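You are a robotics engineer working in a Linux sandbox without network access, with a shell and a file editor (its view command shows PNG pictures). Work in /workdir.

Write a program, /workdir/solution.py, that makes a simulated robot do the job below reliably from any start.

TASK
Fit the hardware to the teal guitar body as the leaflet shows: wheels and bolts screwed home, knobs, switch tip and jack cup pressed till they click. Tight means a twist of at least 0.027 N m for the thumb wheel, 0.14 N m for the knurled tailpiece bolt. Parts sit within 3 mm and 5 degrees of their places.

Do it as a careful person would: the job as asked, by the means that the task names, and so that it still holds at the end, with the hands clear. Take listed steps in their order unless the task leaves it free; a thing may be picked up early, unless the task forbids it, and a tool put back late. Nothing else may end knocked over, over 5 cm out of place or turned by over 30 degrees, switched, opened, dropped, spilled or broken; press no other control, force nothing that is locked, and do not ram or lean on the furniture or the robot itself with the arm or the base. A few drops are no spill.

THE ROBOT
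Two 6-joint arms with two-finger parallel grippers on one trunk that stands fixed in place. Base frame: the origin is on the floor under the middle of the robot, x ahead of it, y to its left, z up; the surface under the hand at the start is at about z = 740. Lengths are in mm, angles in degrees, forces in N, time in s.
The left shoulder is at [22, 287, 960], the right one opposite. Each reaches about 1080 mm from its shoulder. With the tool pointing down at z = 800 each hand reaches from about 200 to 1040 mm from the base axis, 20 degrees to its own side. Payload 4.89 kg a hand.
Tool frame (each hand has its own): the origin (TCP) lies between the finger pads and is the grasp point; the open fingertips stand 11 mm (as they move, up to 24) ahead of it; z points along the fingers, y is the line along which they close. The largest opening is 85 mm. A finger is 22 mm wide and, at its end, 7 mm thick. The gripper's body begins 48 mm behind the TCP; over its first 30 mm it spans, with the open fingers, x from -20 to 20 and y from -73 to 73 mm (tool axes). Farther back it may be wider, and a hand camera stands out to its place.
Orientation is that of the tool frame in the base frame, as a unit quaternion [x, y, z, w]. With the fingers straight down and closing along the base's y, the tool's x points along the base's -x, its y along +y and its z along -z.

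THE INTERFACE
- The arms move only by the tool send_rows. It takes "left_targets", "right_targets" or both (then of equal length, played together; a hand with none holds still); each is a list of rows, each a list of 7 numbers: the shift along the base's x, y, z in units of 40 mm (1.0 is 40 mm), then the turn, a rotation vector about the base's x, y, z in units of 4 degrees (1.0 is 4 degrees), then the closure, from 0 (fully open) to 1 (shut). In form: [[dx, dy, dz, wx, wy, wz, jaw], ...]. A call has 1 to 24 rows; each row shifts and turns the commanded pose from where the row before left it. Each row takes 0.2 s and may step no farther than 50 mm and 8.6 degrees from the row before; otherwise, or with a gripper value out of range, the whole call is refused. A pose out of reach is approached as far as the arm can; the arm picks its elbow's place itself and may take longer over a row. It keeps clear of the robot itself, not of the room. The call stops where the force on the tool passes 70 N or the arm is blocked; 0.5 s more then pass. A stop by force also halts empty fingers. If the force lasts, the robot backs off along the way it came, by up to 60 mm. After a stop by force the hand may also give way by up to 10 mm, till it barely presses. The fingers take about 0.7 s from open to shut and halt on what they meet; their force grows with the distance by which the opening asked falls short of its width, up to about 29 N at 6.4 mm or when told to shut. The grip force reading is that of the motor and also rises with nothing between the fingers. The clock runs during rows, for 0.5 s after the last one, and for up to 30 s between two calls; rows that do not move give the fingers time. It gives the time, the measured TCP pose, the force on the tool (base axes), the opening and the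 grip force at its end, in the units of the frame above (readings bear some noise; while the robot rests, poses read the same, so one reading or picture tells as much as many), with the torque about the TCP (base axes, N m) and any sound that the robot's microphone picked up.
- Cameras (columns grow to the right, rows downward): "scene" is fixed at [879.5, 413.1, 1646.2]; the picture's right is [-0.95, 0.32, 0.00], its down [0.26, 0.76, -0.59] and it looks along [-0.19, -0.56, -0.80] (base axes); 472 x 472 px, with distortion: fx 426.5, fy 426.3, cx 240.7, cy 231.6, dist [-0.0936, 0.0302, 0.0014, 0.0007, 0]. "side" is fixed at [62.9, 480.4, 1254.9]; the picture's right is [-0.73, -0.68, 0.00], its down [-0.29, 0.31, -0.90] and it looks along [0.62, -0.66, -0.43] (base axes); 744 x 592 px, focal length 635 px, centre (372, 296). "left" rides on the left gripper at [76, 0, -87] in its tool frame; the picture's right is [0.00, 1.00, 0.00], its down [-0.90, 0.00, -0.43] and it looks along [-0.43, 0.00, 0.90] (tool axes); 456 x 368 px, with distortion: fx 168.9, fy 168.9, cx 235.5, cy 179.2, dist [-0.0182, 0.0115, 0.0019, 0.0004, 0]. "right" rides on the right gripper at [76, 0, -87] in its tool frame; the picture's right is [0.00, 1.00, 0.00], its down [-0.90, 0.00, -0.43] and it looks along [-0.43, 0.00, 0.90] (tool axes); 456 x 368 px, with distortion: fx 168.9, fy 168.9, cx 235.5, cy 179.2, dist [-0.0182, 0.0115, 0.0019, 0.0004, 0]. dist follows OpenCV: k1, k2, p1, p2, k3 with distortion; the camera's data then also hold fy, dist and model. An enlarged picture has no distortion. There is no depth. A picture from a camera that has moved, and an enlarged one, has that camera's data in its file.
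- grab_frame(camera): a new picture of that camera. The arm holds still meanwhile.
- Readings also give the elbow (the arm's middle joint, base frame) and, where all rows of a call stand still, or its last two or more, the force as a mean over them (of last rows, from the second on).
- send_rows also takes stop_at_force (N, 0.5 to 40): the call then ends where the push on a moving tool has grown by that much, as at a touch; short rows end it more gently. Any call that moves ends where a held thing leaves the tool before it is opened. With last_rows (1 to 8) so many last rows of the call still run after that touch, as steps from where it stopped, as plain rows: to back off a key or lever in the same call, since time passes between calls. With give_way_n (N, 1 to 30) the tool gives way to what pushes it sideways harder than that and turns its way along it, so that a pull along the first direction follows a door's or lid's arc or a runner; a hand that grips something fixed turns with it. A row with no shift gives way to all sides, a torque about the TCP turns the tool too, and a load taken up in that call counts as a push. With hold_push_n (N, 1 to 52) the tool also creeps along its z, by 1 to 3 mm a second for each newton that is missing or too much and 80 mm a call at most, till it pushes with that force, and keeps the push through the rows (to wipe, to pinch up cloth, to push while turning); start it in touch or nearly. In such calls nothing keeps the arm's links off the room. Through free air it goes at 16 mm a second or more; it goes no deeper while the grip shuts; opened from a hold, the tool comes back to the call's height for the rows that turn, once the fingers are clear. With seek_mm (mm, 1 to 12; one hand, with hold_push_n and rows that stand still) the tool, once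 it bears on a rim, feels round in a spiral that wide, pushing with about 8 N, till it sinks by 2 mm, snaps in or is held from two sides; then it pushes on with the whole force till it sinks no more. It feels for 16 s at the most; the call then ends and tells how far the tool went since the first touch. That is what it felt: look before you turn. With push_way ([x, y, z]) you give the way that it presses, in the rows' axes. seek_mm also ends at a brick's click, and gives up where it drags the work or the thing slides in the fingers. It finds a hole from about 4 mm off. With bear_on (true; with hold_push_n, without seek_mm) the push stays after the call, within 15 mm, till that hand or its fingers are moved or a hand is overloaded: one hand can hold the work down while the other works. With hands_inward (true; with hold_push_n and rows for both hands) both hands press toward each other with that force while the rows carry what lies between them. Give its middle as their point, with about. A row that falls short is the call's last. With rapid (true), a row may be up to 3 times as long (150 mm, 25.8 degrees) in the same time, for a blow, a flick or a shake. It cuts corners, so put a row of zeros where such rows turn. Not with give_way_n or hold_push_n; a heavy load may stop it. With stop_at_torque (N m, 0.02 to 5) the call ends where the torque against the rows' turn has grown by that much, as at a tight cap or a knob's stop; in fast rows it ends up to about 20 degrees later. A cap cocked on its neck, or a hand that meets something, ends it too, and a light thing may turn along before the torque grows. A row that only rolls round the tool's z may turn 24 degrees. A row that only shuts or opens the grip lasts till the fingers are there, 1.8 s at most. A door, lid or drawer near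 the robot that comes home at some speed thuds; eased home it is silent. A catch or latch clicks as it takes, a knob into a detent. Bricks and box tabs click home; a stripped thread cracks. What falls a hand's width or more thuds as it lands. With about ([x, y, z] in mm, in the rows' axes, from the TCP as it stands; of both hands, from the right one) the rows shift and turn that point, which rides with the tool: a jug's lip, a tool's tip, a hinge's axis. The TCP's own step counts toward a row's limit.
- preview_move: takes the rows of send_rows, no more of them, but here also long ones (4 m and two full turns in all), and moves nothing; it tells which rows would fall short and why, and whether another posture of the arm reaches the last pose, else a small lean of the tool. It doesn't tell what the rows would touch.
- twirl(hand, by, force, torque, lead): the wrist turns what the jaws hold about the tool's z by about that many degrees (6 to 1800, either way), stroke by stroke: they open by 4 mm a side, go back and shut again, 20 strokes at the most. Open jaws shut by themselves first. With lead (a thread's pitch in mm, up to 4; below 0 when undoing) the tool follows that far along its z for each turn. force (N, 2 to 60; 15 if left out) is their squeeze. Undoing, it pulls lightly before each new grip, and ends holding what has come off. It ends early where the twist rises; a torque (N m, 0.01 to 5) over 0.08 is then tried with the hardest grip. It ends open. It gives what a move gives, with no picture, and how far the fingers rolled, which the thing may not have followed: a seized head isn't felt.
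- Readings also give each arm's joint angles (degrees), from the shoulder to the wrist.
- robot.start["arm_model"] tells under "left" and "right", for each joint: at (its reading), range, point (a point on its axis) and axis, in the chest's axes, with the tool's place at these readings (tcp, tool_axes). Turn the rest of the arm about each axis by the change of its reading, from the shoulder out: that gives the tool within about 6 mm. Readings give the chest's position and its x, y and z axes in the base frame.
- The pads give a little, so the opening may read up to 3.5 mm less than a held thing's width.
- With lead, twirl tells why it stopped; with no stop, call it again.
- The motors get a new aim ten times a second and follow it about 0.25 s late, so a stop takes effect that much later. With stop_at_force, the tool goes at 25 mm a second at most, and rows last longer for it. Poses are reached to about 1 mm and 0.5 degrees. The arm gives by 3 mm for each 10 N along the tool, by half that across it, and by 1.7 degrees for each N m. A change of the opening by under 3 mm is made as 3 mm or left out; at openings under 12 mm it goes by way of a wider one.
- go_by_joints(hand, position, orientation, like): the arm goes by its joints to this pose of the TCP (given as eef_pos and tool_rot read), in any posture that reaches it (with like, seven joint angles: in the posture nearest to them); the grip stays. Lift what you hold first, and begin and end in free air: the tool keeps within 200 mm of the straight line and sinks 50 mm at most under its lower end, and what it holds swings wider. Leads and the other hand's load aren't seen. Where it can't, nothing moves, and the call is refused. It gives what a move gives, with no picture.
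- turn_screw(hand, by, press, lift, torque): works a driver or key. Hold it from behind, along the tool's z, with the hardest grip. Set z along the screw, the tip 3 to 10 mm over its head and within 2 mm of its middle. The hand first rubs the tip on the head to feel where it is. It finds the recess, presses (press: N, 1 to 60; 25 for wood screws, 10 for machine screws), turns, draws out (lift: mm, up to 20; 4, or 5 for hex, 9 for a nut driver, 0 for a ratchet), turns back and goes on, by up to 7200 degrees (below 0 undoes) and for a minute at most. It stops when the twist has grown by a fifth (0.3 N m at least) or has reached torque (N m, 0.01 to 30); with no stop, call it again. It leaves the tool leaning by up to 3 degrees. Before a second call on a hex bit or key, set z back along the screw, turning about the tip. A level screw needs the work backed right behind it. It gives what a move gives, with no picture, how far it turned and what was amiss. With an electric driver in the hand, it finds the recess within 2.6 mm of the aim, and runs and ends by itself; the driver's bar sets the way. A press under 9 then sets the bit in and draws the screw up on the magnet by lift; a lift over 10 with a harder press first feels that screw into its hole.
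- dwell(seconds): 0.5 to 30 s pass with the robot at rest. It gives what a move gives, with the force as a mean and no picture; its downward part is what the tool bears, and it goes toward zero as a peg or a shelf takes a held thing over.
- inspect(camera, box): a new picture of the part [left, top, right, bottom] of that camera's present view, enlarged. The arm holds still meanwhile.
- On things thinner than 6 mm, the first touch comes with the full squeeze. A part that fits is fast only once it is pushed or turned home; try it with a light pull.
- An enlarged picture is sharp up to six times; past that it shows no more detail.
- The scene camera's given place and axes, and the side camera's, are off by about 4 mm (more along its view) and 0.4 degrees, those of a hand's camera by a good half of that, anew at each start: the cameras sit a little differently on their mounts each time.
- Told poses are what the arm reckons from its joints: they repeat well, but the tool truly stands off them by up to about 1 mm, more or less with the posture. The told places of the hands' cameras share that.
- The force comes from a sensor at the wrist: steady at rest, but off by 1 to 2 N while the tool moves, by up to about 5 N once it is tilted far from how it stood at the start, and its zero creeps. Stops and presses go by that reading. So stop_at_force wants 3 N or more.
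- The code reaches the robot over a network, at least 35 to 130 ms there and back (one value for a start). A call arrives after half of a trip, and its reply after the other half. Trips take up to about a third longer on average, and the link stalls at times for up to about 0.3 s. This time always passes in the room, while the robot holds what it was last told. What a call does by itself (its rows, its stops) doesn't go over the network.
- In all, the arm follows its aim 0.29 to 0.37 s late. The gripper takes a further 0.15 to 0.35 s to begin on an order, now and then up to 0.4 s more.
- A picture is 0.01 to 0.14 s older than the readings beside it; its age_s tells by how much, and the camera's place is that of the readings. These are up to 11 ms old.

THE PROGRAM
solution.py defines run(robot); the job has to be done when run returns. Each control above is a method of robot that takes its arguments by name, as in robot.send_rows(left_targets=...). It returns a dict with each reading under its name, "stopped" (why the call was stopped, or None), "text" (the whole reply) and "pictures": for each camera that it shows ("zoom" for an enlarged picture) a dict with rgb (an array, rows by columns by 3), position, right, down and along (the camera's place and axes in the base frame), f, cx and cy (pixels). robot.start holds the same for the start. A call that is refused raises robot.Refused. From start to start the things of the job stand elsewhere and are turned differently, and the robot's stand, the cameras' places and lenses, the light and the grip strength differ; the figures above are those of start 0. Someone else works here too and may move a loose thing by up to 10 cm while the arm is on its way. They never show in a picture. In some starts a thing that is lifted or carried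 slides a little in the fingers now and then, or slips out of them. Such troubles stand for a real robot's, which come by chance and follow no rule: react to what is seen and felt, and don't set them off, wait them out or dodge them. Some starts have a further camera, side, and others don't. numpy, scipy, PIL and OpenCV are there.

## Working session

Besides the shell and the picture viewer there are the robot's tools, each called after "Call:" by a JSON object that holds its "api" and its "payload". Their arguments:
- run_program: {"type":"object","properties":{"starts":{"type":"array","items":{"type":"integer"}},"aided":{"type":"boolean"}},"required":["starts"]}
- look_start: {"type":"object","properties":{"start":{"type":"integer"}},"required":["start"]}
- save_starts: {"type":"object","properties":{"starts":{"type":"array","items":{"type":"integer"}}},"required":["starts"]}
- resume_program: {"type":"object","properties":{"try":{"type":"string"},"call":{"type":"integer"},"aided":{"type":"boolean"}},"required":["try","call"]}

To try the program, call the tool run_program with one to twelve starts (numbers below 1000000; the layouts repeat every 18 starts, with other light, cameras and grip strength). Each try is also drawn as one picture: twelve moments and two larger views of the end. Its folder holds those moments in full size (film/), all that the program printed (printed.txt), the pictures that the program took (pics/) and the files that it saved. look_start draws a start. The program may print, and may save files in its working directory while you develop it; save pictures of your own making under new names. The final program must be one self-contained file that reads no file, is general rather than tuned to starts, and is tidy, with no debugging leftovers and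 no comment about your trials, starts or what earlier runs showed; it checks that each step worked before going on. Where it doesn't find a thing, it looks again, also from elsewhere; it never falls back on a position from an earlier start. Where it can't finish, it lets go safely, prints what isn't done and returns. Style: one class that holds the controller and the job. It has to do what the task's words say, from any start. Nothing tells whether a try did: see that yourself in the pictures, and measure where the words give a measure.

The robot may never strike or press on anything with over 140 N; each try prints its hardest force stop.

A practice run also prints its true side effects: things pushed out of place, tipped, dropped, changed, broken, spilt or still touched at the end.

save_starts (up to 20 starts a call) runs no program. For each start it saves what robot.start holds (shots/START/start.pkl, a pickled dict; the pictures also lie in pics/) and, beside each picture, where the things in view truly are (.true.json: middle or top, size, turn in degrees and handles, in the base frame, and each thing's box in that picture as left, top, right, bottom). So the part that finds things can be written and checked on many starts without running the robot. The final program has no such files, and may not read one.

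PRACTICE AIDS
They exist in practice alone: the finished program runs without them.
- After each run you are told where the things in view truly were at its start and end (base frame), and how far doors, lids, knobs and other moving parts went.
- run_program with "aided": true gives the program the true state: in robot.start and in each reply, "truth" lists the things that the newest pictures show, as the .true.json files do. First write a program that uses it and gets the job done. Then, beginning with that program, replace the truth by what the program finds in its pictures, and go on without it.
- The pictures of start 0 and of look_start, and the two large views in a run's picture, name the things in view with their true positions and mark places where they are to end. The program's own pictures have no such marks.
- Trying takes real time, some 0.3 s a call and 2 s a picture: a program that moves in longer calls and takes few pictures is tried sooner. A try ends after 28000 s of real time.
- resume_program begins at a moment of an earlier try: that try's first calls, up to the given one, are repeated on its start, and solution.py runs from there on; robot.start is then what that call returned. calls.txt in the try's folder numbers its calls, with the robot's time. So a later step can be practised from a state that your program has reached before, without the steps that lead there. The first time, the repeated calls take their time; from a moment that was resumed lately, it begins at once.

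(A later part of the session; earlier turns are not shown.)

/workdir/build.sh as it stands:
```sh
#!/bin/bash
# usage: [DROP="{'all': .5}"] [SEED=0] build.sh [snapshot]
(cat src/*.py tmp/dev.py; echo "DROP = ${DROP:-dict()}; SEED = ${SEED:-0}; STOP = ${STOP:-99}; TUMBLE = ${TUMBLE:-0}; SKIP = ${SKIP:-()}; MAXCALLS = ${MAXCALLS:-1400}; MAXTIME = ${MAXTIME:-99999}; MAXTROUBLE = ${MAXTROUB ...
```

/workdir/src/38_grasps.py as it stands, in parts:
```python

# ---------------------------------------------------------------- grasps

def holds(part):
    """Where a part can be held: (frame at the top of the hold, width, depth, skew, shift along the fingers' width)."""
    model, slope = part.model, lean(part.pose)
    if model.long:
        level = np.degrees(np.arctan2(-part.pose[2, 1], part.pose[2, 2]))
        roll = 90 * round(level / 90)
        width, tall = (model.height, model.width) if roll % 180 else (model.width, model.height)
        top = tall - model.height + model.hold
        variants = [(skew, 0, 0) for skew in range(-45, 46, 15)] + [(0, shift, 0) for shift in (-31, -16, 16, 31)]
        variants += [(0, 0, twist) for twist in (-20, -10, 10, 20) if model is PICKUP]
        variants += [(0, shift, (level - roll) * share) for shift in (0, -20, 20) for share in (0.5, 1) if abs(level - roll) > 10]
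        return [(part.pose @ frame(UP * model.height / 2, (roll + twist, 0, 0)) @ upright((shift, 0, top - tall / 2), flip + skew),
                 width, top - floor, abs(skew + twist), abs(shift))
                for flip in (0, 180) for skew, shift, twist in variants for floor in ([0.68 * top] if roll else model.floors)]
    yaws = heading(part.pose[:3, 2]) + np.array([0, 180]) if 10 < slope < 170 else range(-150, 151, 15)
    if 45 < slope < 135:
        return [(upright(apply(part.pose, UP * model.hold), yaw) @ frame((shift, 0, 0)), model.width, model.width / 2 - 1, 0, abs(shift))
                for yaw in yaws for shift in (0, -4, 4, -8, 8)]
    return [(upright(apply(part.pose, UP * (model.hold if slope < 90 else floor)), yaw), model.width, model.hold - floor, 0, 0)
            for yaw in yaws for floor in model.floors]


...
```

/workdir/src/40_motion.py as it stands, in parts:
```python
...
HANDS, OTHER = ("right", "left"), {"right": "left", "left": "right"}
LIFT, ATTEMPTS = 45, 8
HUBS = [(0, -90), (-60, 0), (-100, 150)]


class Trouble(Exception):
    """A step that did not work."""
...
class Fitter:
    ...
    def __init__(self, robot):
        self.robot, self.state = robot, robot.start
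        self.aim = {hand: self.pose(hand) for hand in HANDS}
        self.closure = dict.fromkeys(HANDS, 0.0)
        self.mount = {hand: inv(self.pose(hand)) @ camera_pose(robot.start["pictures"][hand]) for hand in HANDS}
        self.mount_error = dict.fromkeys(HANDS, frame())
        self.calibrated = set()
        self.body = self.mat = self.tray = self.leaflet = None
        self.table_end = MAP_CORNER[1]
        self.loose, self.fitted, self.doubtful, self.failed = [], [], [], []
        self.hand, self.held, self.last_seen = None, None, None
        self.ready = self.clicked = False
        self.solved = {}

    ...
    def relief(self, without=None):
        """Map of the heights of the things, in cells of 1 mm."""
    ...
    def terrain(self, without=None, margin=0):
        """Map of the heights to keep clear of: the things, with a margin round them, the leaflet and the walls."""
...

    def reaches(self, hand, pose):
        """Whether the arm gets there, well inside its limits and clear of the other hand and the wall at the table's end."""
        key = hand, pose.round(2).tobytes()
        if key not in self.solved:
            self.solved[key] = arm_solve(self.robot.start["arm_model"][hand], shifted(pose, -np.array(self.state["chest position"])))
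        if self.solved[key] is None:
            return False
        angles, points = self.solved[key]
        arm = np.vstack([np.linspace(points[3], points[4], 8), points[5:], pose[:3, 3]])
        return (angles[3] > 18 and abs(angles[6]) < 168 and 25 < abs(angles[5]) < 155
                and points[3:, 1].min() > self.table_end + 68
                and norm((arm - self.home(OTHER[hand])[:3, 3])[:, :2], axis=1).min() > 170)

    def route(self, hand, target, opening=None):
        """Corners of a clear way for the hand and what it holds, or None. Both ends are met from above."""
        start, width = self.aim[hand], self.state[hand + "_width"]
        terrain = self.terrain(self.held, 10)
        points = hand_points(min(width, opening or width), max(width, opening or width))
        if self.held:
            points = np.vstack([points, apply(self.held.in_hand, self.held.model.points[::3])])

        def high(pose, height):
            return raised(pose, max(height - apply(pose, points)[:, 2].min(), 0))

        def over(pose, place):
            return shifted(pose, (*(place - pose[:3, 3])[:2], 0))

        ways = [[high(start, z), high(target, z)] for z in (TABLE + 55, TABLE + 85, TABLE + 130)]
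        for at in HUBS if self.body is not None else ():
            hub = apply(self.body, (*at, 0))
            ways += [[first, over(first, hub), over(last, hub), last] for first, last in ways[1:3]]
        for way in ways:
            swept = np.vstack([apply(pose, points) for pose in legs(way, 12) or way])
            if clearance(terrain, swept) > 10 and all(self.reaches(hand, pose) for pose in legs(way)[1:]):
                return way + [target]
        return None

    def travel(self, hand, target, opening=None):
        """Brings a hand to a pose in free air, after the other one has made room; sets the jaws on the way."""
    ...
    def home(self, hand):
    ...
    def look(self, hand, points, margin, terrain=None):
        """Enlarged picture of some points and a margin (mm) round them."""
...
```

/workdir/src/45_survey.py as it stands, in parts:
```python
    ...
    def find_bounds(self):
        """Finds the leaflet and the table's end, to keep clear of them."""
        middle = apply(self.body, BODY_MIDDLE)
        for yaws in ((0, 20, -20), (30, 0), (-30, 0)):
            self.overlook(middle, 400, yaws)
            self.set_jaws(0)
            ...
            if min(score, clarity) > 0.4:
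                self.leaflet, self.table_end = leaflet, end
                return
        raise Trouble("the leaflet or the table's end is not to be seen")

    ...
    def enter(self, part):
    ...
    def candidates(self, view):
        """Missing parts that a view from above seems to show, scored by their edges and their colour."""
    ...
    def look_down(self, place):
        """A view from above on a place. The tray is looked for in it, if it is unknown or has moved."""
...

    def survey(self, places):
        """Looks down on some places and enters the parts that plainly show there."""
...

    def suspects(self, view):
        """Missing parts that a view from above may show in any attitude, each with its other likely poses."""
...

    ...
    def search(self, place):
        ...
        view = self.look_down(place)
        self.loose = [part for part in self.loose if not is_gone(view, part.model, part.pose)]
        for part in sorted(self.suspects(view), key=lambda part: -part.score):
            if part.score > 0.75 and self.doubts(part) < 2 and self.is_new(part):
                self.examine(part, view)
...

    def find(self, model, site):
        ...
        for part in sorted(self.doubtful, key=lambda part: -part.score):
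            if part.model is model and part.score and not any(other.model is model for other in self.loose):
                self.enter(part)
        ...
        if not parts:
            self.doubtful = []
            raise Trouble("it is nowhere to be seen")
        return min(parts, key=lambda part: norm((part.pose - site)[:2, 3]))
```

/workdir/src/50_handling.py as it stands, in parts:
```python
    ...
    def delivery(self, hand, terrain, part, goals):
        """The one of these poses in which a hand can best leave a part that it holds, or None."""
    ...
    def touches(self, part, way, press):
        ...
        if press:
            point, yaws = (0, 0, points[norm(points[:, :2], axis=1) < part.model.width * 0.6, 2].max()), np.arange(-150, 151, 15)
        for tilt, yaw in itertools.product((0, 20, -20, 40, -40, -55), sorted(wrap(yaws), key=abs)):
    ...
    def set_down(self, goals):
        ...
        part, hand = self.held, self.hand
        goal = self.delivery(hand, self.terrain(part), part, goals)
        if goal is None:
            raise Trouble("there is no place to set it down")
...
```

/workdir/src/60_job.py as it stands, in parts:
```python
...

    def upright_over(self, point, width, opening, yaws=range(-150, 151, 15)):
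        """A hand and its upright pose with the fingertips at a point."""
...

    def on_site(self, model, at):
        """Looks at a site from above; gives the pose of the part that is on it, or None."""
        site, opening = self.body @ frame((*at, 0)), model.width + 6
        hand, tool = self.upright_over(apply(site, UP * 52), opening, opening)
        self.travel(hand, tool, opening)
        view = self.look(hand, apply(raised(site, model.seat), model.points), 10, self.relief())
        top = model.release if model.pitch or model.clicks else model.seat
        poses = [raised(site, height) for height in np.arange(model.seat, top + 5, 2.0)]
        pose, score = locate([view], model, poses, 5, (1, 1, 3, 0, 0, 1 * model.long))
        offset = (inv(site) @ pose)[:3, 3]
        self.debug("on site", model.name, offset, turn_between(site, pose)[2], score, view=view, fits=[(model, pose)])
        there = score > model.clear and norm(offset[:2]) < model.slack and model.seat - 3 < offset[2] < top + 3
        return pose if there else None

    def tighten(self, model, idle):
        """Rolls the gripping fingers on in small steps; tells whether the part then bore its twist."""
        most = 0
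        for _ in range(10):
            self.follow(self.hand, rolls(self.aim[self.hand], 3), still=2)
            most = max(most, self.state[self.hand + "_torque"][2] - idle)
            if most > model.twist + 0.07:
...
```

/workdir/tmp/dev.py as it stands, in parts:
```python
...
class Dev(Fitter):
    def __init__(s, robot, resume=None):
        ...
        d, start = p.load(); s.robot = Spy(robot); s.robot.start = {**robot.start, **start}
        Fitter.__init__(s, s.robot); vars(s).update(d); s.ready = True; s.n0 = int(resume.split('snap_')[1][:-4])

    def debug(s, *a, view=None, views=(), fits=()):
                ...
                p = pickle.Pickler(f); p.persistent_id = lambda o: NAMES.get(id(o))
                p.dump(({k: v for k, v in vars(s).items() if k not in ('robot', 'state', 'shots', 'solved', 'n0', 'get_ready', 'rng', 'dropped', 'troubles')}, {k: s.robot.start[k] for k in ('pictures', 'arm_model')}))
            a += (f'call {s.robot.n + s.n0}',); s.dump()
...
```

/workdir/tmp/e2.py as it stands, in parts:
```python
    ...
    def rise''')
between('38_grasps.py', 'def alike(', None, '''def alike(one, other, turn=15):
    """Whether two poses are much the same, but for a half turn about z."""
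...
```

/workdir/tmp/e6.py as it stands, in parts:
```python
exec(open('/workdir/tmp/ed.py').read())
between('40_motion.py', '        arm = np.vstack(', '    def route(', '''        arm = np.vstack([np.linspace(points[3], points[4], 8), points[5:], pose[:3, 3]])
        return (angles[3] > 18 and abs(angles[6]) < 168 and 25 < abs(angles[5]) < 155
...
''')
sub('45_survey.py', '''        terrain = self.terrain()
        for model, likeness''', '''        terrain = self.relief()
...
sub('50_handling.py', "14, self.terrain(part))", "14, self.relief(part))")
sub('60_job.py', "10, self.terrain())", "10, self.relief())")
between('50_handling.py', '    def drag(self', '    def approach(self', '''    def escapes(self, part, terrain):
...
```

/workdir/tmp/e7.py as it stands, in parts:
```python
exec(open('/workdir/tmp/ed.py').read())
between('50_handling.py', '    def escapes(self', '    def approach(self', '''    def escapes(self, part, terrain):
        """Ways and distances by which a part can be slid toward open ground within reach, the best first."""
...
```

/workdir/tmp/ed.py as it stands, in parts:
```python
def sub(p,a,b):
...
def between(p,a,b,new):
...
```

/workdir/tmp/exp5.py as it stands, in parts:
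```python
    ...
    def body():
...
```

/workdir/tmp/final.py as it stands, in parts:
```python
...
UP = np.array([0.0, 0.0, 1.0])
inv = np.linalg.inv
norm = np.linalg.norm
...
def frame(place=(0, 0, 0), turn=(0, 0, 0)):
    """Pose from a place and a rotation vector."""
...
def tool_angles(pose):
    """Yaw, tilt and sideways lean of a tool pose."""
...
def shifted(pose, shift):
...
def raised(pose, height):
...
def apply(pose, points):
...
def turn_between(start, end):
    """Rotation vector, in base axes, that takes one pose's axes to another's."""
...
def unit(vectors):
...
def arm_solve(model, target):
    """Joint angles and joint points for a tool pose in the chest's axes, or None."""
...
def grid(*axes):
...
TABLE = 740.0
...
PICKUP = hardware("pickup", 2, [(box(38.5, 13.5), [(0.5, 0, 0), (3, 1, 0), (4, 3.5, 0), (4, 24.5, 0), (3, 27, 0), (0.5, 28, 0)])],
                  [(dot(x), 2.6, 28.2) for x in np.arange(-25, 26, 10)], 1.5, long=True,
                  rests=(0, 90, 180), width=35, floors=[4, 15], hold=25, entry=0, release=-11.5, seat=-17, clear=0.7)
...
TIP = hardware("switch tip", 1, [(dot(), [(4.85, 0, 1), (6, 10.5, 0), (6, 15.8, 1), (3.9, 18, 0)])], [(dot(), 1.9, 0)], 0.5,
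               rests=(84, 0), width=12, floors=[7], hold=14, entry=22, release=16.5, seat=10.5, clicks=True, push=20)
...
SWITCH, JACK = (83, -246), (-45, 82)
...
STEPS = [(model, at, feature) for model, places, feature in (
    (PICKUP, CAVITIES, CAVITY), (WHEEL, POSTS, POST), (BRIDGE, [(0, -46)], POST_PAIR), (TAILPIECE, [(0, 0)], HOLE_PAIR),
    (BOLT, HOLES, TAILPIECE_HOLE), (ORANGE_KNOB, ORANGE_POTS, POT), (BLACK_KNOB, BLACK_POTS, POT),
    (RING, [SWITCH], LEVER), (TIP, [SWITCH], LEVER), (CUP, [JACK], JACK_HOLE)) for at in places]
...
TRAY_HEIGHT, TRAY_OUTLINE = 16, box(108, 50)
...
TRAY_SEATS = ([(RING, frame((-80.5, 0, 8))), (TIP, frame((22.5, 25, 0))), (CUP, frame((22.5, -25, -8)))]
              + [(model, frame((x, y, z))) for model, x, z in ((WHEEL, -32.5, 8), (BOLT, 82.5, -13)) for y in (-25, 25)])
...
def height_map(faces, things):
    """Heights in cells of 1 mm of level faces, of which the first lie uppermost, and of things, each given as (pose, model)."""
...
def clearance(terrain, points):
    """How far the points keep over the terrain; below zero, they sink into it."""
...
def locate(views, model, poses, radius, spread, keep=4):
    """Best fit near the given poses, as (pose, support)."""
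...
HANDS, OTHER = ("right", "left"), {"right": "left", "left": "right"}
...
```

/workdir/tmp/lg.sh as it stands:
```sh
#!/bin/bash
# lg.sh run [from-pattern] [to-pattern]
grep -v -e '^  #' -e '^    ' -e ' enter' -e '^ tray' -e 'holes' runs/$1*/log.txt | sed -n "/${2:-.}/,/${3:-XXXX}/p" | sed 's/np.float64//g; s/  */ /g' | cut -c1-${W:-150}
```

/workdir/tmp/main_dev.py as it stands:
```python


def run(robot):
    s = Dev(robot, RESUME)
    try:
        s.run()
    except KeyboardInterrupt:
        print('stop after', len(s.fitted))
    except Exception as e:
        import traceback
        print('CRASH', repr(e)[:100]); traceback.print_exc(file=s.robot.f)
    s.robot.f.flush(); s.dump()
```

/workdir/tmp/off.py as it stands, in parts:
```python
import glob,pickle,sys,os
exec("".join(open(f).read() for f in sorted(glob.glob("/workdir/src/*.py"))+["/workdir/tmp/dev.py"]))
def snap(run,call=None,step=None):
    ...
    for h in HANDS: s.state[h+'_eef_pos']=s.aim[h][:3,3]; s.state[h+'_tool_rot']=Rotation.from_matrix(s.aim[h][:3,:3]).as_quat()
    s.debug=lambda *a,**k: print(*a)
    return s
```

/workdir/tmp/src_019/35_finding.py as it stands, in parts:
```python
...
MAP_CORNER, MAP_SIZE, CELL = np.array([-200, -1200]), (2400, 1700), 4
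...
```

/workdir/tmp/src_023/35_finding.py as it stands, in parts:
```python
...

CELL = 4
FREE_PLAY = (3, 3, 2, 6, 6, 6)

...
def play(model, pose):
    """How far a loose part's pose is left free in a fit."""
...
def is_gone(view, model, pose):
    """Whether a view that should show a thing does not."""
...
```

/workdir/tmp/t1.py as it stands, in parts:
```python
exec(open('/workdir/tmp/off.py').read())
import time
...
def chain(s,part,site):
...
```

```bash
cd /workdir; cat > tmp/stats.py <<'E'
import glob,sys,re,collections,numpy as np
D=collections.defaultdict(list)
for f in sorted(sum((glob.glob(f'runs/{a}*/log.txt') for a in sys.argv[1:]),[])):
    step=''; att=0
    for l in open(f):
        if '=== step' in l: step=' '.join(l.split()[2:-3]); att=int(l.split()[-3])
        m=re.match(r'\[\d+\] (on site|sight|hold|site) ',l)
        if m and (att==0 or m[1]!='on site'): D[m[1],step].append((float(l.split()[-1]),f.split('/')[1][9:]))
        if l.startswith(' tighten'): D['tighten',step].append((float(l.split()[-1]),f.split('/')[1][9:]))
for k in sorted(D): v=sorted(D[k]); print(k,len(v),'med',v[len(v)//2][0],'max',v[-1][0],' '.join(f'{a}({b})' for a,b in v[:4]))
E
python tmp/stats.py 032; tmp/lg.sh 032_start223 | grep -v "^ *#" | sed -n 1,60p | cut -c1-140; grep enter runs/032_start223/log.txt
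```

```text
('hold', 'black knob') 23 med 0.64 max 0.81 0.58(221) 0.6(221) 0.6(221) 0.61(228)
('hold', 'bridge') 15 med 0.84 max 0.86 0.67(232) 0.75(217) 0.77(230) 0.78(229)
('hold', 'jack cup') 13 med 0.79 max 0.81 0.75(223) 0.75(232) 0.76(230) 0.77(216)
('hold', 'orange knob') 24 med 0.73 max 0.75 0.71(230) 0.72(216) 0.72(221) 0.72(221)
('hold', 'pickup') 39 med 0.93 max 0.95 0.28(221) 0.31(216) 0.31(232) 0.45(230)
('hold', 'switch ring') 11 med 0.84 max 0.9 0.79(221) 0.8(230) 0.82(228) 0.83(217)
('hold', 'switch tip') 29 med 0.72 max 0.86 0.63(217) 0.65(216) 0.65(217) 0.66(223)
('hold', 'tailpiece') 17 med 0.88 max 0.95 0.75(228) 0.76(225) 0.81(216) 0.81(219)
('hold', 'tailpiece bolt') 22 med 0.73 max 0.82 0.59(230) 0.6(228) 0.61(221) 0.61(229)
('hold', 'thumb wheel') 26 med 0.8 max 0.89 0.73(230) 0.75(230) 0.77(221) 0.77(221)
('on site', 'black knob') 44 med 0.65 max 0.72 0.57(217) 0.58(230) 0.58(230) 0.59(217)
('on site', 'bridge') 9 med 0.84 max 0.87 0.82(223) 0.84(216) 0.84(225) 0.84(228)
('on site', 'jack cup') 22 med 0.67 max 0.74 0.59(221) 0.6(228) 0.61(223) 0.62(229)
('on site', 'orange knob') 44 med 0.66 max 0.72 0.63(228) 0.63(229) 0.63(229) 0.64(216)
('on site', 'pickup') 22 med 0.96 max 0.98 0.93(228) 0.93(230) 0.94(217) 0.94(228)
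('on site', 'switch ring') 11 med 0.89 max 0.92 0.8(223) 0.85(221) 0.87(232) 0.88(219)
('on site', 'switch tip') 16 med 0.68 max 0.75 0.61(221) 0.63(221) 0.63(230) 0.64(230)
('on site', 'tailpiece') 9 med 0.86 max 0.88 0.82(229) 0.83(217) 0.85(228) 0.86(230)
('on site', 'tailpiece bolt') 44 med 0.67 max 0.88 0.54(230) 0.55(221) 0.56(230) 0.57(221)
('on site', 'thumb wheel') 48 med 0.65 max 0.8 0.42(223) 0.6(228) 0.61(221) 0.61(221)
('sight', 'black knob') 22 med 0.7 max 0.77 0.62(217) 0.63(230) 0.64(221) 0.66(221)
('sight', 'bridge') 19 med 0.87 max 0.89 0.31(233) 0.46(233) 0.69(216) 0.69(229)
('sight', 'jack cup') 11 med 0.84 max 0.87 0.76(221) 0.81(230) 0.82(228) 0.84(216)
('sight', 'orange knob') 22 med 0.72 max 0.76 0.65(229) 0.67(228) 0.68(216) 0.68(229)
('sight', 'pickup') 40 med 0.95 max 0.99 0.12(233) 0.87(230) 0.88(221) 0.9(219)
('sight', 'switch ring') 11 med 0.92 max 0.94 0.86(221) 0.87(230) 0.91(216) 0.91(228)
('sight', 'switch tip') 32 med 0.74 max 0.88 0.5(230) 0.55(217) 0.57(221) 0.59(231)
('sight', 'tailpiece') 20 med 0.85 max 0.91 0.69(217) 0.77(223) 0.77(225) 0.78(216)
('sight', 'tailpiece bolt') 22 med 0.72 max 0.78 0.65(221) 0.66(230) 0.68(221) 0.68(228)
('sight', 'thumb wheel') 26 med 0.78 max 0.83 0.68(230) 0.7(229) 0.73(223) 0.73(229)
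('site', 'black knob') 23 med 0.72 max 0.82 0.69(216) 0.69(223) 0.7(228) 0.7(230)
('site', 'bridge') 12 med 0.67 max 0.73 0.64(221) 0.65(229) 0.66(228) 0.67(216)
('site', 'jack cup') 13 med 0.89 max 0.91 0.85(221) 0.86(230) 0.87(232) 0.88(223)
('site', 'orange knob') 24 med 0.73 max 0.78 0.69(229) 0.69(229) 0.7(216) 0.7(221)
('site', 'pickup') 25 med 0.95 max 0.99 0.93(221) 0.93(228) 0.94(223) 0.94(229)
('site', 'switch ring') 11 med 0.68 max 0.73 0.65(232) 0.66(228) 0.67(216) 0.67(221)
('site', 'switch tip') 12 med 0.71 max 0.81 0.64(219) 0.64(219) 0.68(228) 0.68(232)
('site', 'tailpiece') 11 med 0.92 max 0.96 0.77(232) 0.86(221) 0.86(228) 0.89(223)
('site', 'tailpiece bolt') 22 med 0.94 max 0.97 0.88(223) 0.89(217) 0.9(223) 0.9(231)
('site', 'thumb wheel') 25 med 0.71 max 0.88 0.62(228) 0.64(216) 0.64(228) 0.65(217)
('tighten', 'tailpiece bolt') 22 med 0.24 max 0.32 0.2(228) 0.21(225) 0.21(230) 0.22(217)
('tighten', 'thumb wheel') 25 med 0.17 max 0.28 0.11(219) 0.11(223) 0.11(232) 0.13(228)
 glimpse [ 702. -214.67] 0.0 0.92
[0] body [ 5.35 -10.65 2.84] -0.14 0.82 0.78
[1] bounds [ 944. -224.] 2.0 0.76 -734.0 0.77
 calibrate left 4 [ 0.06 -0.58 -1.14 -0.12 0.4 -0.21 2.68 1.88 0.15] 0.23
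 calibrate right 4 [-0.94 1.25 3.67 -0.01 0.38 -0.1 -0.11 -0.16 0.09] 0.26
[10] survey [ 590.58 -593.8 740. ]
[11] survey [ 900.58 -593.26 740. ]
[12] survey [739.55 -3.54 740. ]
[13] survey [559.62 -43.86 740. ]
[14] survey [909.62 -43.25 740. ]
 === step pickup 0 call 50
 plan right [-59. 0. -0.] [ 946.28 -520.09 777.33] 49.0 True 0.0
[15] sight pickup [ 0.02 -0.5 -0.16] 0.0 0.93
[16] hold pickup [0.31 0.02 0.34] [-0.16 -0.36 0.11] 0.93
[17] site [0. 0.01 0.13] 0.04 0.95
 foot pickup -2.29
 foot again pickup -12.09
[18] on site pickup [ -0.41 0.03 -15.51] 0.03 0.95
 === step pickup 0 call 65
 plan right [ 8.38 0. -20. ] [ 780.26 -644.99 775.84] 59.25 False 0.0
[19] sight pickup [-0.15 0.34 0.34] 0.0 0.93
 TROUBLE the arm was stopped (stopped in row 24 (right hand): the held thing left the tool; the commanded pose is now the measured one)
 === step pickup 1 call 81
[20] body [-0.78 -0.08 1.19] 0.21 0.71 0.82
[21] on site pickup [ -3.96 -0.09 -19.32] -0.13 0.47
[22] survey [ 755.6 -169.3 740. ]
[24] examine pickup [ 757.42 -184.62 799.89] 0.0 0.77 0.85 1.97
 plan right [-0.74 -0. 0. ] [ 757.42 -184.62 823.19] 49.0 True 0.0
[25] sight pickup [-0.42 0.13 -0.39] 0.0 0.98
[26] hold pickup [-0.03 0.07 -0.03] [-0.01 -0.4 -0.02] 0.93
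[27] site [ 0.22 -0.16 0.23] -0.07 0.94
 foot pickup -13.13
[28] on site pickup [ 0.08 -0.25 -15.39] 0.34 0.95
 === step thumb wheel 0 call 110
[29] survey [ 590.52 -594.12 740. ]
[31] examine thumb wheel [ 746.53 -410.98 803.06] 110.76 0.08 0.0 1.22
[33] examine thumb wheel [ 389.37 -440.87 753.01] 114.44 0.0 0.0 0.83
[34] survey [ 900.52 -592.97 740. ]
[36] examine thumb wheel [ 813.26 -401.79 795.37] 106.29 0.0 0.0 1.07
[38] examine thumb wheel [ 703.21 -456.8 776.53] 134.71 0.01 0.0 1.02
[40] examine thumb wheel [ 704.24 -505.27 778.31] 150.2 0.03 0.0 0.88
[41] survey [738.34 -3.57 740. ]
[43] examine thumb wheel [729.97 -29.64 766.6 ] 1.65 0.64 0.75 1.55
 plan right [0. 0. 0.] [729.91 -29.66 788.48] 34.0 True 0.0
[44] sight thumb wheel [-0.13 0.05 0.41] 0.48 0.77
[45] hold thumb wheel [-0.13 0. -0.01] [ 0.42 0.37 -0. ] 0.77
[46] site [ 0.66 -0.1 0.02] -0.0 0.71
 foot thumb wheel 7.8
[47] on site thumb wheel [0.72 0.07 7.51] -0.0 0.67
 tighten 0.28
[48] on site thumb wheel [ 0.2 -0.5 4.29] -0.0 0.42
 TROUBLE it is not home
 === step thumb wheel 1 call 249
[49] body [-0.48 0.11 1.09] 0.27 0.69 0.77
[50] on site thumb wheel [ 0.73 -0.12 3.47] -0.0 0.69
 tighten 0.16
[51] on site thumb wheel [ 0.75 -0.22 3.74] -0.0 0.53
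 === step thumb wheel 0 call 267
 plan right [0. 0. 0.] [729.58 20.48 788.39] 34.0 True 0.0
[52] sight thumb wheel [ 0.26 -0.16 0.2 ] 0.0 0.73
 enter switch ring [681.57  -4.77 765.4 ] 0.0 0.98
 enter jack cup [784.56 -29.63 758.96] 0.0 0.84
 enter thumb wheel [729.6  -29.67 766.45] 0.0 0.89
 enter thumb wheel [729.58  20.48 766.5 ] 0.0 0.91
 enter tailpiece bolt [844.75 -29.42 758.51] 0.0 0.81
 enter tailpiece bolt [844.63  20.62 758.51] 0.0 0.77
 enter pickup [ 781.42 -652.87  753.95] 0.0 1.89
 enter pickup [ 946.28 -520.09  754.03] 0.0 1.8
 enter bridge [ 555.86 -606.52  746.54] 0.0 1.8
 enter orange knob [515.55 -31.1  747.91] 0.0 1.71
 enter black knob [603.47  49.15 748.03] 0.0 1.6
 enter orange knob [543.95 124.54 748.09] 0.0 1.58
 enter tailpiece [ 596.81 -698.19  746.33] 0.0 1.52
 enter black knob [886.46  71.69 747.9 ] 0.0 1.51
 enter switch tip [804.99  17.2  761.8 ] 84.0 1.29
 enter pickup [ 757.42 -184.62  799.89] 0.0 2.74
 enter thumb wheel [729.97 -29.64 766.6 ] 1.65 2.19
```

```bash
cd /workdir; for f in runs/02[0-9]*/log.txt runs/03*/log.txt; do grep -v "^ *#\|   off" $f | grep -A2 "=== step.* [1-9] call" | grep "on site"; done | sed 's/^\[[0-9]*\] on site //' | sed 's/\[ */[/' | sort | awk '{print}' | cut -c1-70 | awk -F'[' '{k=$1; n=split($2,a," "); s[k]=s[k] " " a[n]} END{for(k in s) print k, s[k]}'
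```

```text
tailpiece   0.29 0.07 0.07 0.07 0.07 0.08 0.07 0.08 0.1 0.07 0.07 0.07 0.07 0.07 0.07 0.29 0.29 0.08 0.08 0.07 0.28 0.07 0.06 0.06 0.06 0.06 0.04
switch ring   0.09
orange knob   0.08
tailpiece bolt   0.27 0.13 0.11 0.13
black knob   0.08 0.12 0.13 0.13 0.13
pickup   0.35 0.37 0.46 0.43 0.46 0.43 0.48 0.43 0.45 0.43 0.44 0.42 0.47 0.46 0.44 0.42 0.43 0.46 0.38 0.46 0.43 0.46 0.44 0.42 0.46 0.43 0.45 0.45 0.46 0.42 0.44 0.42 0.41 0.43 0.46 0.43 0.43 0.45 0.46 0.47 0.44 0.35 0.45 0.45 0.45 0.45 0.46 0.44 0.45 0.45 0.45 0.46 0.44 0.42 0.47 0.42 0.42 0.41 0.45 0.43 0.44 0.41 0.42 0.42 0.25 0.4 0.36
bridge   0.07 0.07 0.07 0.07 0.09 0.09 0.54 0.09 0.1 0.1 0.08 0.08 0.08 0.07 0.09 0.09 0.09 0.09 0.1 0.09 0.09 0.07 0.1 0.07 0.11 0.11 0.09 0.08 0.1 0.16 0.11 0.07 0.1 0.07 0.07 0.12 0.07 0.08 0.08 0.08 0.13 0.11 0.08
switch tip   0.26 0.25 0.24 0.25 0.24 0.23
thumb wheel   0.02 0.02 0.01 0.06 0.01 0.02 0.02 0.02 0.01 0.03 0.03 0.02 0.03 0.03 0.02 0.69 0.06 0.02 0.08 0.07 0.04 0.31
```

```bash
cd /workdir; cp -r src tmp/src_032; cat > tmp/e.py <<'E'
exec(open('/workdir/tmp/ed.py').read())
f='40_motion.py'
sub(f,'''HUBS = [(0, -90), (-60, 0), (-100, 150)]
''','''HUBS = [(0, -90), (-60, 0), (-100, 150)]
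ARM_SKIN = 75 * unit(grid(range(-2, 3), range(-2, 3), range(-2, 1)))
''')
sub(f,'''        self.table_end = MAP_CORNER[1]
''','''        self.table_end, self.bounds = MAP_CORNER[1], height_map([], [])
''')
between(f,'    def reaches(','    def route(','''    def reaches(self, hand, pose):
        """Whether the arm gets there, well inside its limits and with its links clear of the room and of the other hand."""
        key, chest = (hand, pose.round(2).tobytes()), np.array(self.state["chest position"])
        if key not in self.solved:
            self.solved[key] = arm_solve(self.robot.start["arm_model"][hand], shifted(pose, -chest))
        if self.solved[key] is None:
            return False
        angles, points = self.solved[key]
        elbow, wrist, knuckle, flange = points[3:] + chest
        links = np.vstack([np.linspace(elbow, wrist, 8), knuckle, flange - 100 * pose[:3, 2]])
        return (angles[3] > 18 and abs(angles[6]) < 168 and 25 < abs(angles[5]) < 155
                and min(elbow[1], wrist[1], knuckle[1], flange[1]) > self.table_end + 68
                and norm((np.vstack([links, flange, pose[:3, 3]]) - self.home(OTHER[hand])[:3, 3])[:, :2], axis=1).min() > 170
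                and clearance(self.bounds, (links[:, None] + ARM_SKIN).reshape(-1, 3)) > 0)

''')
f='45_survey.py'
sub(f,'''                self.leaflet, self.table_end = leaflet, end
''','''                self.leaflet, self.table_end = leaflet, end
                self.bounds = np.maximum(self.terrain(), TABLE + TRAY_HEIGHT) + PICKUP.height
''')
between(f,'    def survey(','    def suspects(','''    def enter_seated(self, view):
        """Enters the parts that a view shows on their seats in the tray."""
        for model, seat in TRAY_SEATS if self.tray is not None else ():
            pose, score = locate([view], model, [self.tray @ seat], 3, play(model, seat), 2)
            if score > 0.6 and norm((pose - self.tray @ seat)[:2, 3]) < 3:
                self.enter(SimpleNamespace(model=model, pose=pose, score=score + 1))

    def survey(self, places):
        """Looks down on some places and enters the parts that show there. Where in doubt, a piece of a long part is no small one."""
        views = []
        for place in places:
            with suppress(Trouble):
                views.append(self.look_down(apply(self.body, (*place, 0))))
        for view in views:
            self.enter_seated(view)
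        for least, bonus in ((SURE, 0), (1.05, 1)):
            parts = [part for view in views for part in self.candidates(view) if part.score > least]
            for part in sorted(parts, key=lambda part: -part.score - bonus * part.model.long):
                self.enter(part)

''')
sub(f,'''        self.loose = [part for part in self.loose if not is_gone(view, part.model, part.pose)]
''','''        self.loose = [part for part in self.loose if not is_gone(view, part.model, part.pose)]
        self.enter_seated(view)
''')
sub(f,'''            if part.model is model and part.score and not any(''','''            if part.model is model and part.score > SURE and not any(''')
sub(f,'''            self.doubtful = []
            raise Trouble("it is nowhere''','''            self.loose, self.doubtful = [part for part in self.loose if part.score > SURE], []
            raise Trouble("it is nowhere''')
sub('35_finding.py','''CELL = 4
''','''CELL, SURE = 4, 1.35
''')
f='50_handling.py'
sub(f,'''        goal = self.delivery(hand, self.terrain(part), part, goals)
''','''        goal = self.delivery(hand, self.terrain(part) - 1, part, goals)
''')
f='60_job.py'
between(f,'    def on_site(','    def tighten(','''    def on_site(self, model, at):
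        """Looks at a site from above, in doubt from a second side too; gives the pose of the part that is on it, or None."""
        site, opening = self.body @ frame((*at, 0)), model.width + 6
        top = model.release if model.pitch or model.clicks else model.seat
        poses = [raised(site, height) for height in np.arange(model.seat, top + 5, 2.0)]
        for turn in (0, 60):
            yaws = [yaw for yaw in range(-150, 151, 15) if abs(yaw - tool_angles(self.aim[self.hand])[0]) >= turn]
            hand, tool = self.upright_over(apply(site, UP * 52), opening, opening, yaws)
            self.travel(hand, tool, opening)
            view = self.look(hand, apply(raised(site, model.seat), model.points), 10, self.relief())
            pose, score = locate([view], model, poses, 5, (1, 1, 3, 0, 0, 1 * model.long))
            offset = (inv(site) @ pose)[:3, 3]
            self.debug("on site", model.name, offset, turn_between(site, pose)[2], score, view=view, fits=[(model, pose)])
            if score > model.clear and norm(offset[:2]) < model.slack and model.seat - 3 < offset[2] < top + 3:
                return pose
            if score < model.clear - 0.2:
                break
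        return None

''')
sub(f,'''opening, yaws=range(-150, 151, 15)):''','''opening, yaws=YAWS):''')
sub(f,'''for yaw in range(-150, 151, 15) if abs(yaw''','''for yaw in YAWS if abs(yaw''')
sub('38_grasps.py','''else range(-150, 151, 15)''','''else YAWS''')
sub('38_grasps.py','''# ---------------------------------------------------------------- grasps
''','''# ---------------------------------------------------------------- grasps

YAWS = np.arange(-150, 151, 15)

''')
sub('50_handling.py','''np.arange(-150, 151, 15)''','''YAWS''')
s=open('tmp/dev.py').read()
s=s.replace("'rng', 'dropped', 'troubles')","'rng', 'dropped', 'troubles', 'bounds')").replace("vars(s).update(d); s.ready = True;","vars(s).update(d); s.bounds = np.maximum(s.terrain(), 756) + 28; s.ready = True;")
open('tmp/dev.py','w').write(s)
s=open('tmp/off.py').read()
s=s.replace("    s.debug=lambda","    s.bounds=np.maximum(s.terrain(),756)+28\n    s.debug=lambda")
open('tmp/off.py','w').write(s)
E
python tmp/e.py; cat > tmp/t14.py <<'E'
exec(open('/workdir/tmp/t1.py').read().split("if __name__")[0])
for d in sorted(glob.glob('runs/032*')):
    r=d[5:]
    if '233' in r: continue
    s=snap(r,step='switch tip'); print(r)
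    ps=[p for p in s.loose if p.model is TIP]
    if ps: chain(s,ps[0],s.body@frame((*SWITCH,0)))
E
time python tmp/t14.py; grep -h "^ plan" runs/032*/log.txt | awk '{print $3,$4,$5,$6}' | tr -d '[]' | awk '{if ($2>30||$2<-30) print}' | head -50
```

```text
032_start216
   switch tip [672. 116. 762.] 84 -> right [-33.   0.   0.] 26 False [14. 64.  5.] 84 gap 0.0 [120.  -0.   0.] 0.7 s
   switch tip [719.  -3. 791.] 84 -> right [120.  55.  -0.] 26 False [10. 72.  0.] 0 gap 0.0 [  0. -29.  -0.] 0.1 s
   switch tip [719.  -3. 794.] 0 -> right [0. 0. 0.] 26 True [  83. -246.   16.] 0 gap 16.5 [ 0. -0. -0.] 0.2 s
032_start217
   switch tip [791.83 -13.65 760.82] 84 NONE 5.8
032_start219
   switch tip [763.   3. 762.] 84 -> right [81.  0.  0.] 26 False [14. 64.  5.] 84 gap -0.0 [-60.  -0.  -0.] 0.8 s
   switch tip [ 770. -102.  791.] 84 -> right [120.  55.   0.] 26 False [10. 72.  0.] 0 gap 0.0 [  0. -29.   0.] 0.1 s
   switch tip [ 770. -102.  794.] 0 -> right [0. 0. 0.] 26 True [  83. -246.   16.] 0 gap 16.5 [ 0. -0. -0.] 0.2 s
032_start221
   switch tip [597.  52. 762.] 84 -> right [12. -0. -0.] 26 False [14. 64.  5.] 84 gap -0.0 [-60.   0.   0.] 0.8 s
   switch tip [619. -53. 791.] 84 -> right [120.  55.   0.] 26 False [10. 72.  0.] 0 gap 0.0 [  0. -29.   0.] 0.1 s
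   switch tip [619. -53. 794.] 0 -> right [0. 0. 0.] 26 True [  83. -246.   16.] 0 gap 16.5 [ 0. -0. -0.] 0.2 s
032_start223
   switch tip [805.  17. 762.] 84 -> right [131.  55.   0.] 26 False [45. 62.  0.] 0 gap 0.0 [  0. -29.   0.] 0.2 s
   switch tip [ 753. -161.  794.] 0 -> right [0. 0. 0.] 26 True [  83. -246.   16.] 0 gap 16.5 [ 0.  0. -0.] 0.2 s
032_start225
   switch tip [756. 137. 762.] 84 -> left [-102.   55.    0.] 18 False [10. 72.  0.] 0 gap 0.0 [ -0. -29.  -0.] 0.2 s
   switch tip [770. -52. 794.] 0 -> right [0. 0. 0.] 26 True [  83. -246.   16.] 0 gap 16.5 [-0.  0. -0.] 0.2 s
032_start228
   switch tip [714.  51. 762.] 84 -> right [ 9.  0. -0.] 26 False [49. 54.  5.] 84 gap 0.0 [119.  -0.   0.] 0.4 s
   switch tip [ 655. -112.  791.] 84 -> right [119.  55.   0.] 26 False [45. 62.  0.] 0 gap 0.0 [ -1. -29.   0.] 0.1 s
   switch tip [ 655. -112.  794.] 0 -> right [0. 0. 0.] 26 True [  83. -246.   16.] 0 gap 16.5 [-1. -0.  0.] 0.2 s
032_start229
   switch tip [621. 184. 762.] 84 -> right [13. -0. -0.] 26 False [14. 64.  5.] 84 gap -0.0 [-60.   0.   0.] 0.8 s
   switch tip [671.  -2. 791.] 84 -> right [120.  55.   0.] 26 False [10. 72.  0.] 0 gap 0.0 [ -0. -29.   0.] 0.1 s
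   switch tip [671.  -2. 794.] 0 -> right [0. 0. 0.] 26 True [  83. -246.   16.] 0 gap 16.5 [-0. -0.  0.] 0.2 s
032_start230
   switch tip [771. 146. 762.] 84 -> left [60. 55. -0.] 26 False [10. 72.  0.] 0 gap 0.0 [ -0. -29.   0.] 0.2 s
   switch tip [770.  -2. 794.] 0 -> right [0. 0. 0.] 26 True [  83. -246.   16.] 0 gap 16.5 [-0. -0.  0.] 0.2 s
032_start231
   switch tip [558. -85. 762.] 84 -> right [11. -0. -0.] 26 False [14. 64.  5.] 84 gap -0.0 [-60.  -0.   0.] 0.7 s
   switch tip [ 570. -202.  791.] 84 -> right [120.  55.   0.] 26 False [10. 72.  0.] 0 gap 0.0 [ -0. -29.   0.] 0.1 s
   switch tip [ 570. -202.  794.] 0 -> right [0. 0. 0.] 26 True [  83. -246.   16.] 0 gap 16.5 [-0. -0.  0.] 0.2 s
032_start232
   switch tip [650.  74. 746.] 84 -> right [-79.   0.   0.] 26 False [14. 64.  5.] 84 gap -0.0 [-60.  -0.  -0.] 1.1 s
   switch tip [669.  -3. 791.] 84 -> right [120.  55.   0.] 26 False [10. 72.  0.] 0 gap 0.0 [  0. -29.   0.] 0.1 s
   switch tip [669.  -3. 794.] 0 -> right [0. 0. 0.] 26 True [  83. -246.   16.] 0 gap 16.5 [ 0. -0. -0.] 0.2 s
120.24 55. -0. 
120.39 55. 0. 
-41.6 -35. -0. 
120.23 55. 0. 
36.93 55. 0. 
120.22 55. 0. 
41.7 40. -0. 
131.18 55. 0. 
141.05 55. 0. 
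-72.73 -35. -0. 
-101.53 55. 0. 
-107.59 55. 0. 
-107.39 55. 0. 
-27.59 -35. 0. 
119.48 55. 0. 
47.19 40. -0. 
-160.56 55. 0. 
-60.55 -40. 0. 
38.73 40. 0. 
60.22 55. -0. 
119.9 55. 0. 
 -3.36 -35. -0.
44.35 35. 0. 
34.98 50. 0. 
120.32 55. 0. 
-38.65 -35. -0. 
real	0m15.405s
user	0m15.210s
sys	0m0.285s
```

```bash
cd /workdir; cat tmp/t7.py; ls shots | wc -l; ls tmp/*.py; cat > tmp/t15.py <<'E'
exec(open('/workdir/tmp/t1.py').read().split("if __name__")[0])
from multiprocessing import Pool
import io,contextlib
def job(d):
    r=d[5:]; out=io.StringIO()
    with contextlib.redirect_stdout(out):
        call=min(int(f.split('_')[-1][:-4]) for f in glob.glob(d+'/snap_*.pkl'))
        s=snap(r,call); s.hand='right'
        for h in HANDS: s.aim[h]=s.home(h)
        for model,at,_ in STEPS:
            ps=[p for p in s.loose if p.model is model]; site=s.body@frame((*at,0))
            if not ps: print('   NONE missing',model.name); s.fitted.append(((*at,model.seat),model)); continue
            p=min(ps,key=lambda p:norm((p.pose-site)[:2,3])); chain(s,p,site); s.loose=[q for q in s.loose if q is not p]; s.fitted.append(((*at,model.seat),model))
    L=out.getvalue().splitlines()
    return r,len(L),[l for l in L if 'NONE' in l]
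if __name__=='__main__':
    ds=[d for d in sorted(sum((glob.glob('runs/'+a+'*') for a in sys.argv[1:]),[])) if glob.glob(d+'/snap_*.pkl')]
    for r in Pool(2).imap(job,ds): print(*r,flush=True)
E
time python tmp/t15.py 032 023 022
```

```text
exec(open('/workdir/tmp/t1.py').read().split("if __name__")[0])
print([(l[:2,3].round().tolist(), round(heading(l[:3,0]))) for l in LEDGES])
for r in sys.argv[1:]:
    for name,m in (('pickup',PICKUP),('bridge',BRIDGE),('tailpiece',TAILPIECE)):
      for tilt in m.rests[1:]:
        s=snap(r,step=name); part=[p for p in s.loose if p.model is m][0]; print(r,tilt)
        part.pose=shifted(resting(m,tilt,heading(part.pose[:3,0])),part.pose[:3,3])
        chain(s,part,s.body@frame((*[at for mm,at,_ in STEPS if mm is m][0],0)))
18
tmp/base.py
tmp/cal0.py
tmp/cal1.py
tmp/cal2.py
tmp/cal3.py
tmp/cal4.py
tmp/collect.py
tmp/dev.py
tmp/e.py
tmp/e1.py
tmp/e2.py
tmp/e3.py
tmp/e4.py
tmp/e5.py
tmp/e6.py
tmp/e7.py
tmp/ed.py
tmp/err.py
tmp/exp1.py
tmp/exp2.py
tmp/exp3.py
tmp/exp4.py
tmp/exp5.py
tmp/f1.py
tmp/f10.py
tmp/f2.py
tmp/f3.py
tmp/f4.py
tmp/f5.py
tmp/f6.py
tmp/f7.py
tmp/f8.py
tmp/f9.py
tmp/final.py
tmp/g1.py
tmp/g2.py
tmp/g3.py
tmp/lib.py
tmp/main_dev.py
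tmp/mont.py
tmp/off.py
tmp/s1.py
tmp/s2.py
tmp/s3.py
tmp/s4.py
tmp/s5.py
tmp/s6.py
tmp/s7.py
tmp/sheet.py
tmp/shots.py
tmp/stats.py
tmp/t1.py
tmp/t10.py
tmp/t11.py
tmp/t12.py
tmp/t13.py
tmp/t14.py
tmp/t2.py
tmp/t3.py
tmp/t4.py
tmp/t5.py
tmp/t6.py
tmp/t7.py
tmp/t8.py
tmp/t9.py
tmp/v1.py
tmp/v2.py
tmp/vis0.py
tmp/wall.py
022_start72 21 []
022_start75 19 []
022_start81 19 []
022_start84 18 []
022_start85 20 []
022_start86 20 []
022_start87 17 []
022_start88 20 []
022_start89 18 ['   NONE missing bridge']
023_start102 18 []
023_start103 21 []
023_start104 20 []
023_start105 17 []
023_start106 21 []
023_start107 19 []
023_start90 20 []
023_start91 16 ['   switch tip [792.15 -14.11 760.81] 84 NONE 5.7']
023_start93 18 []
023_start94 17 ['   NONE missing switch tip']
023_start95 20 []
023_start99 19 []
032_start216 20 []
032_start217 16 ['   switch tip [791.83 -13.65 760.82] 84 NONE 5.6']
032_start219 18 []
032_start221 20 []
032_start223 18 []
032_start225 19 []
032_start228 18 []
032_start229 21 []
032_start230 20 []
032_start231 17 []
032_start232 22 []
032_start233 17 ['   NONE missing bridge', '   switch tip [ 838.57 -516.55  744.84] 84 NONE 8.0']
real	3m2.249s
user	5m52.075s
sys	0m4.913s
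```

```bash
cd /workdir; MAXTROUBLE=9 MAXCALLS=1500 ./build.sh
```

```text
(no output)
```

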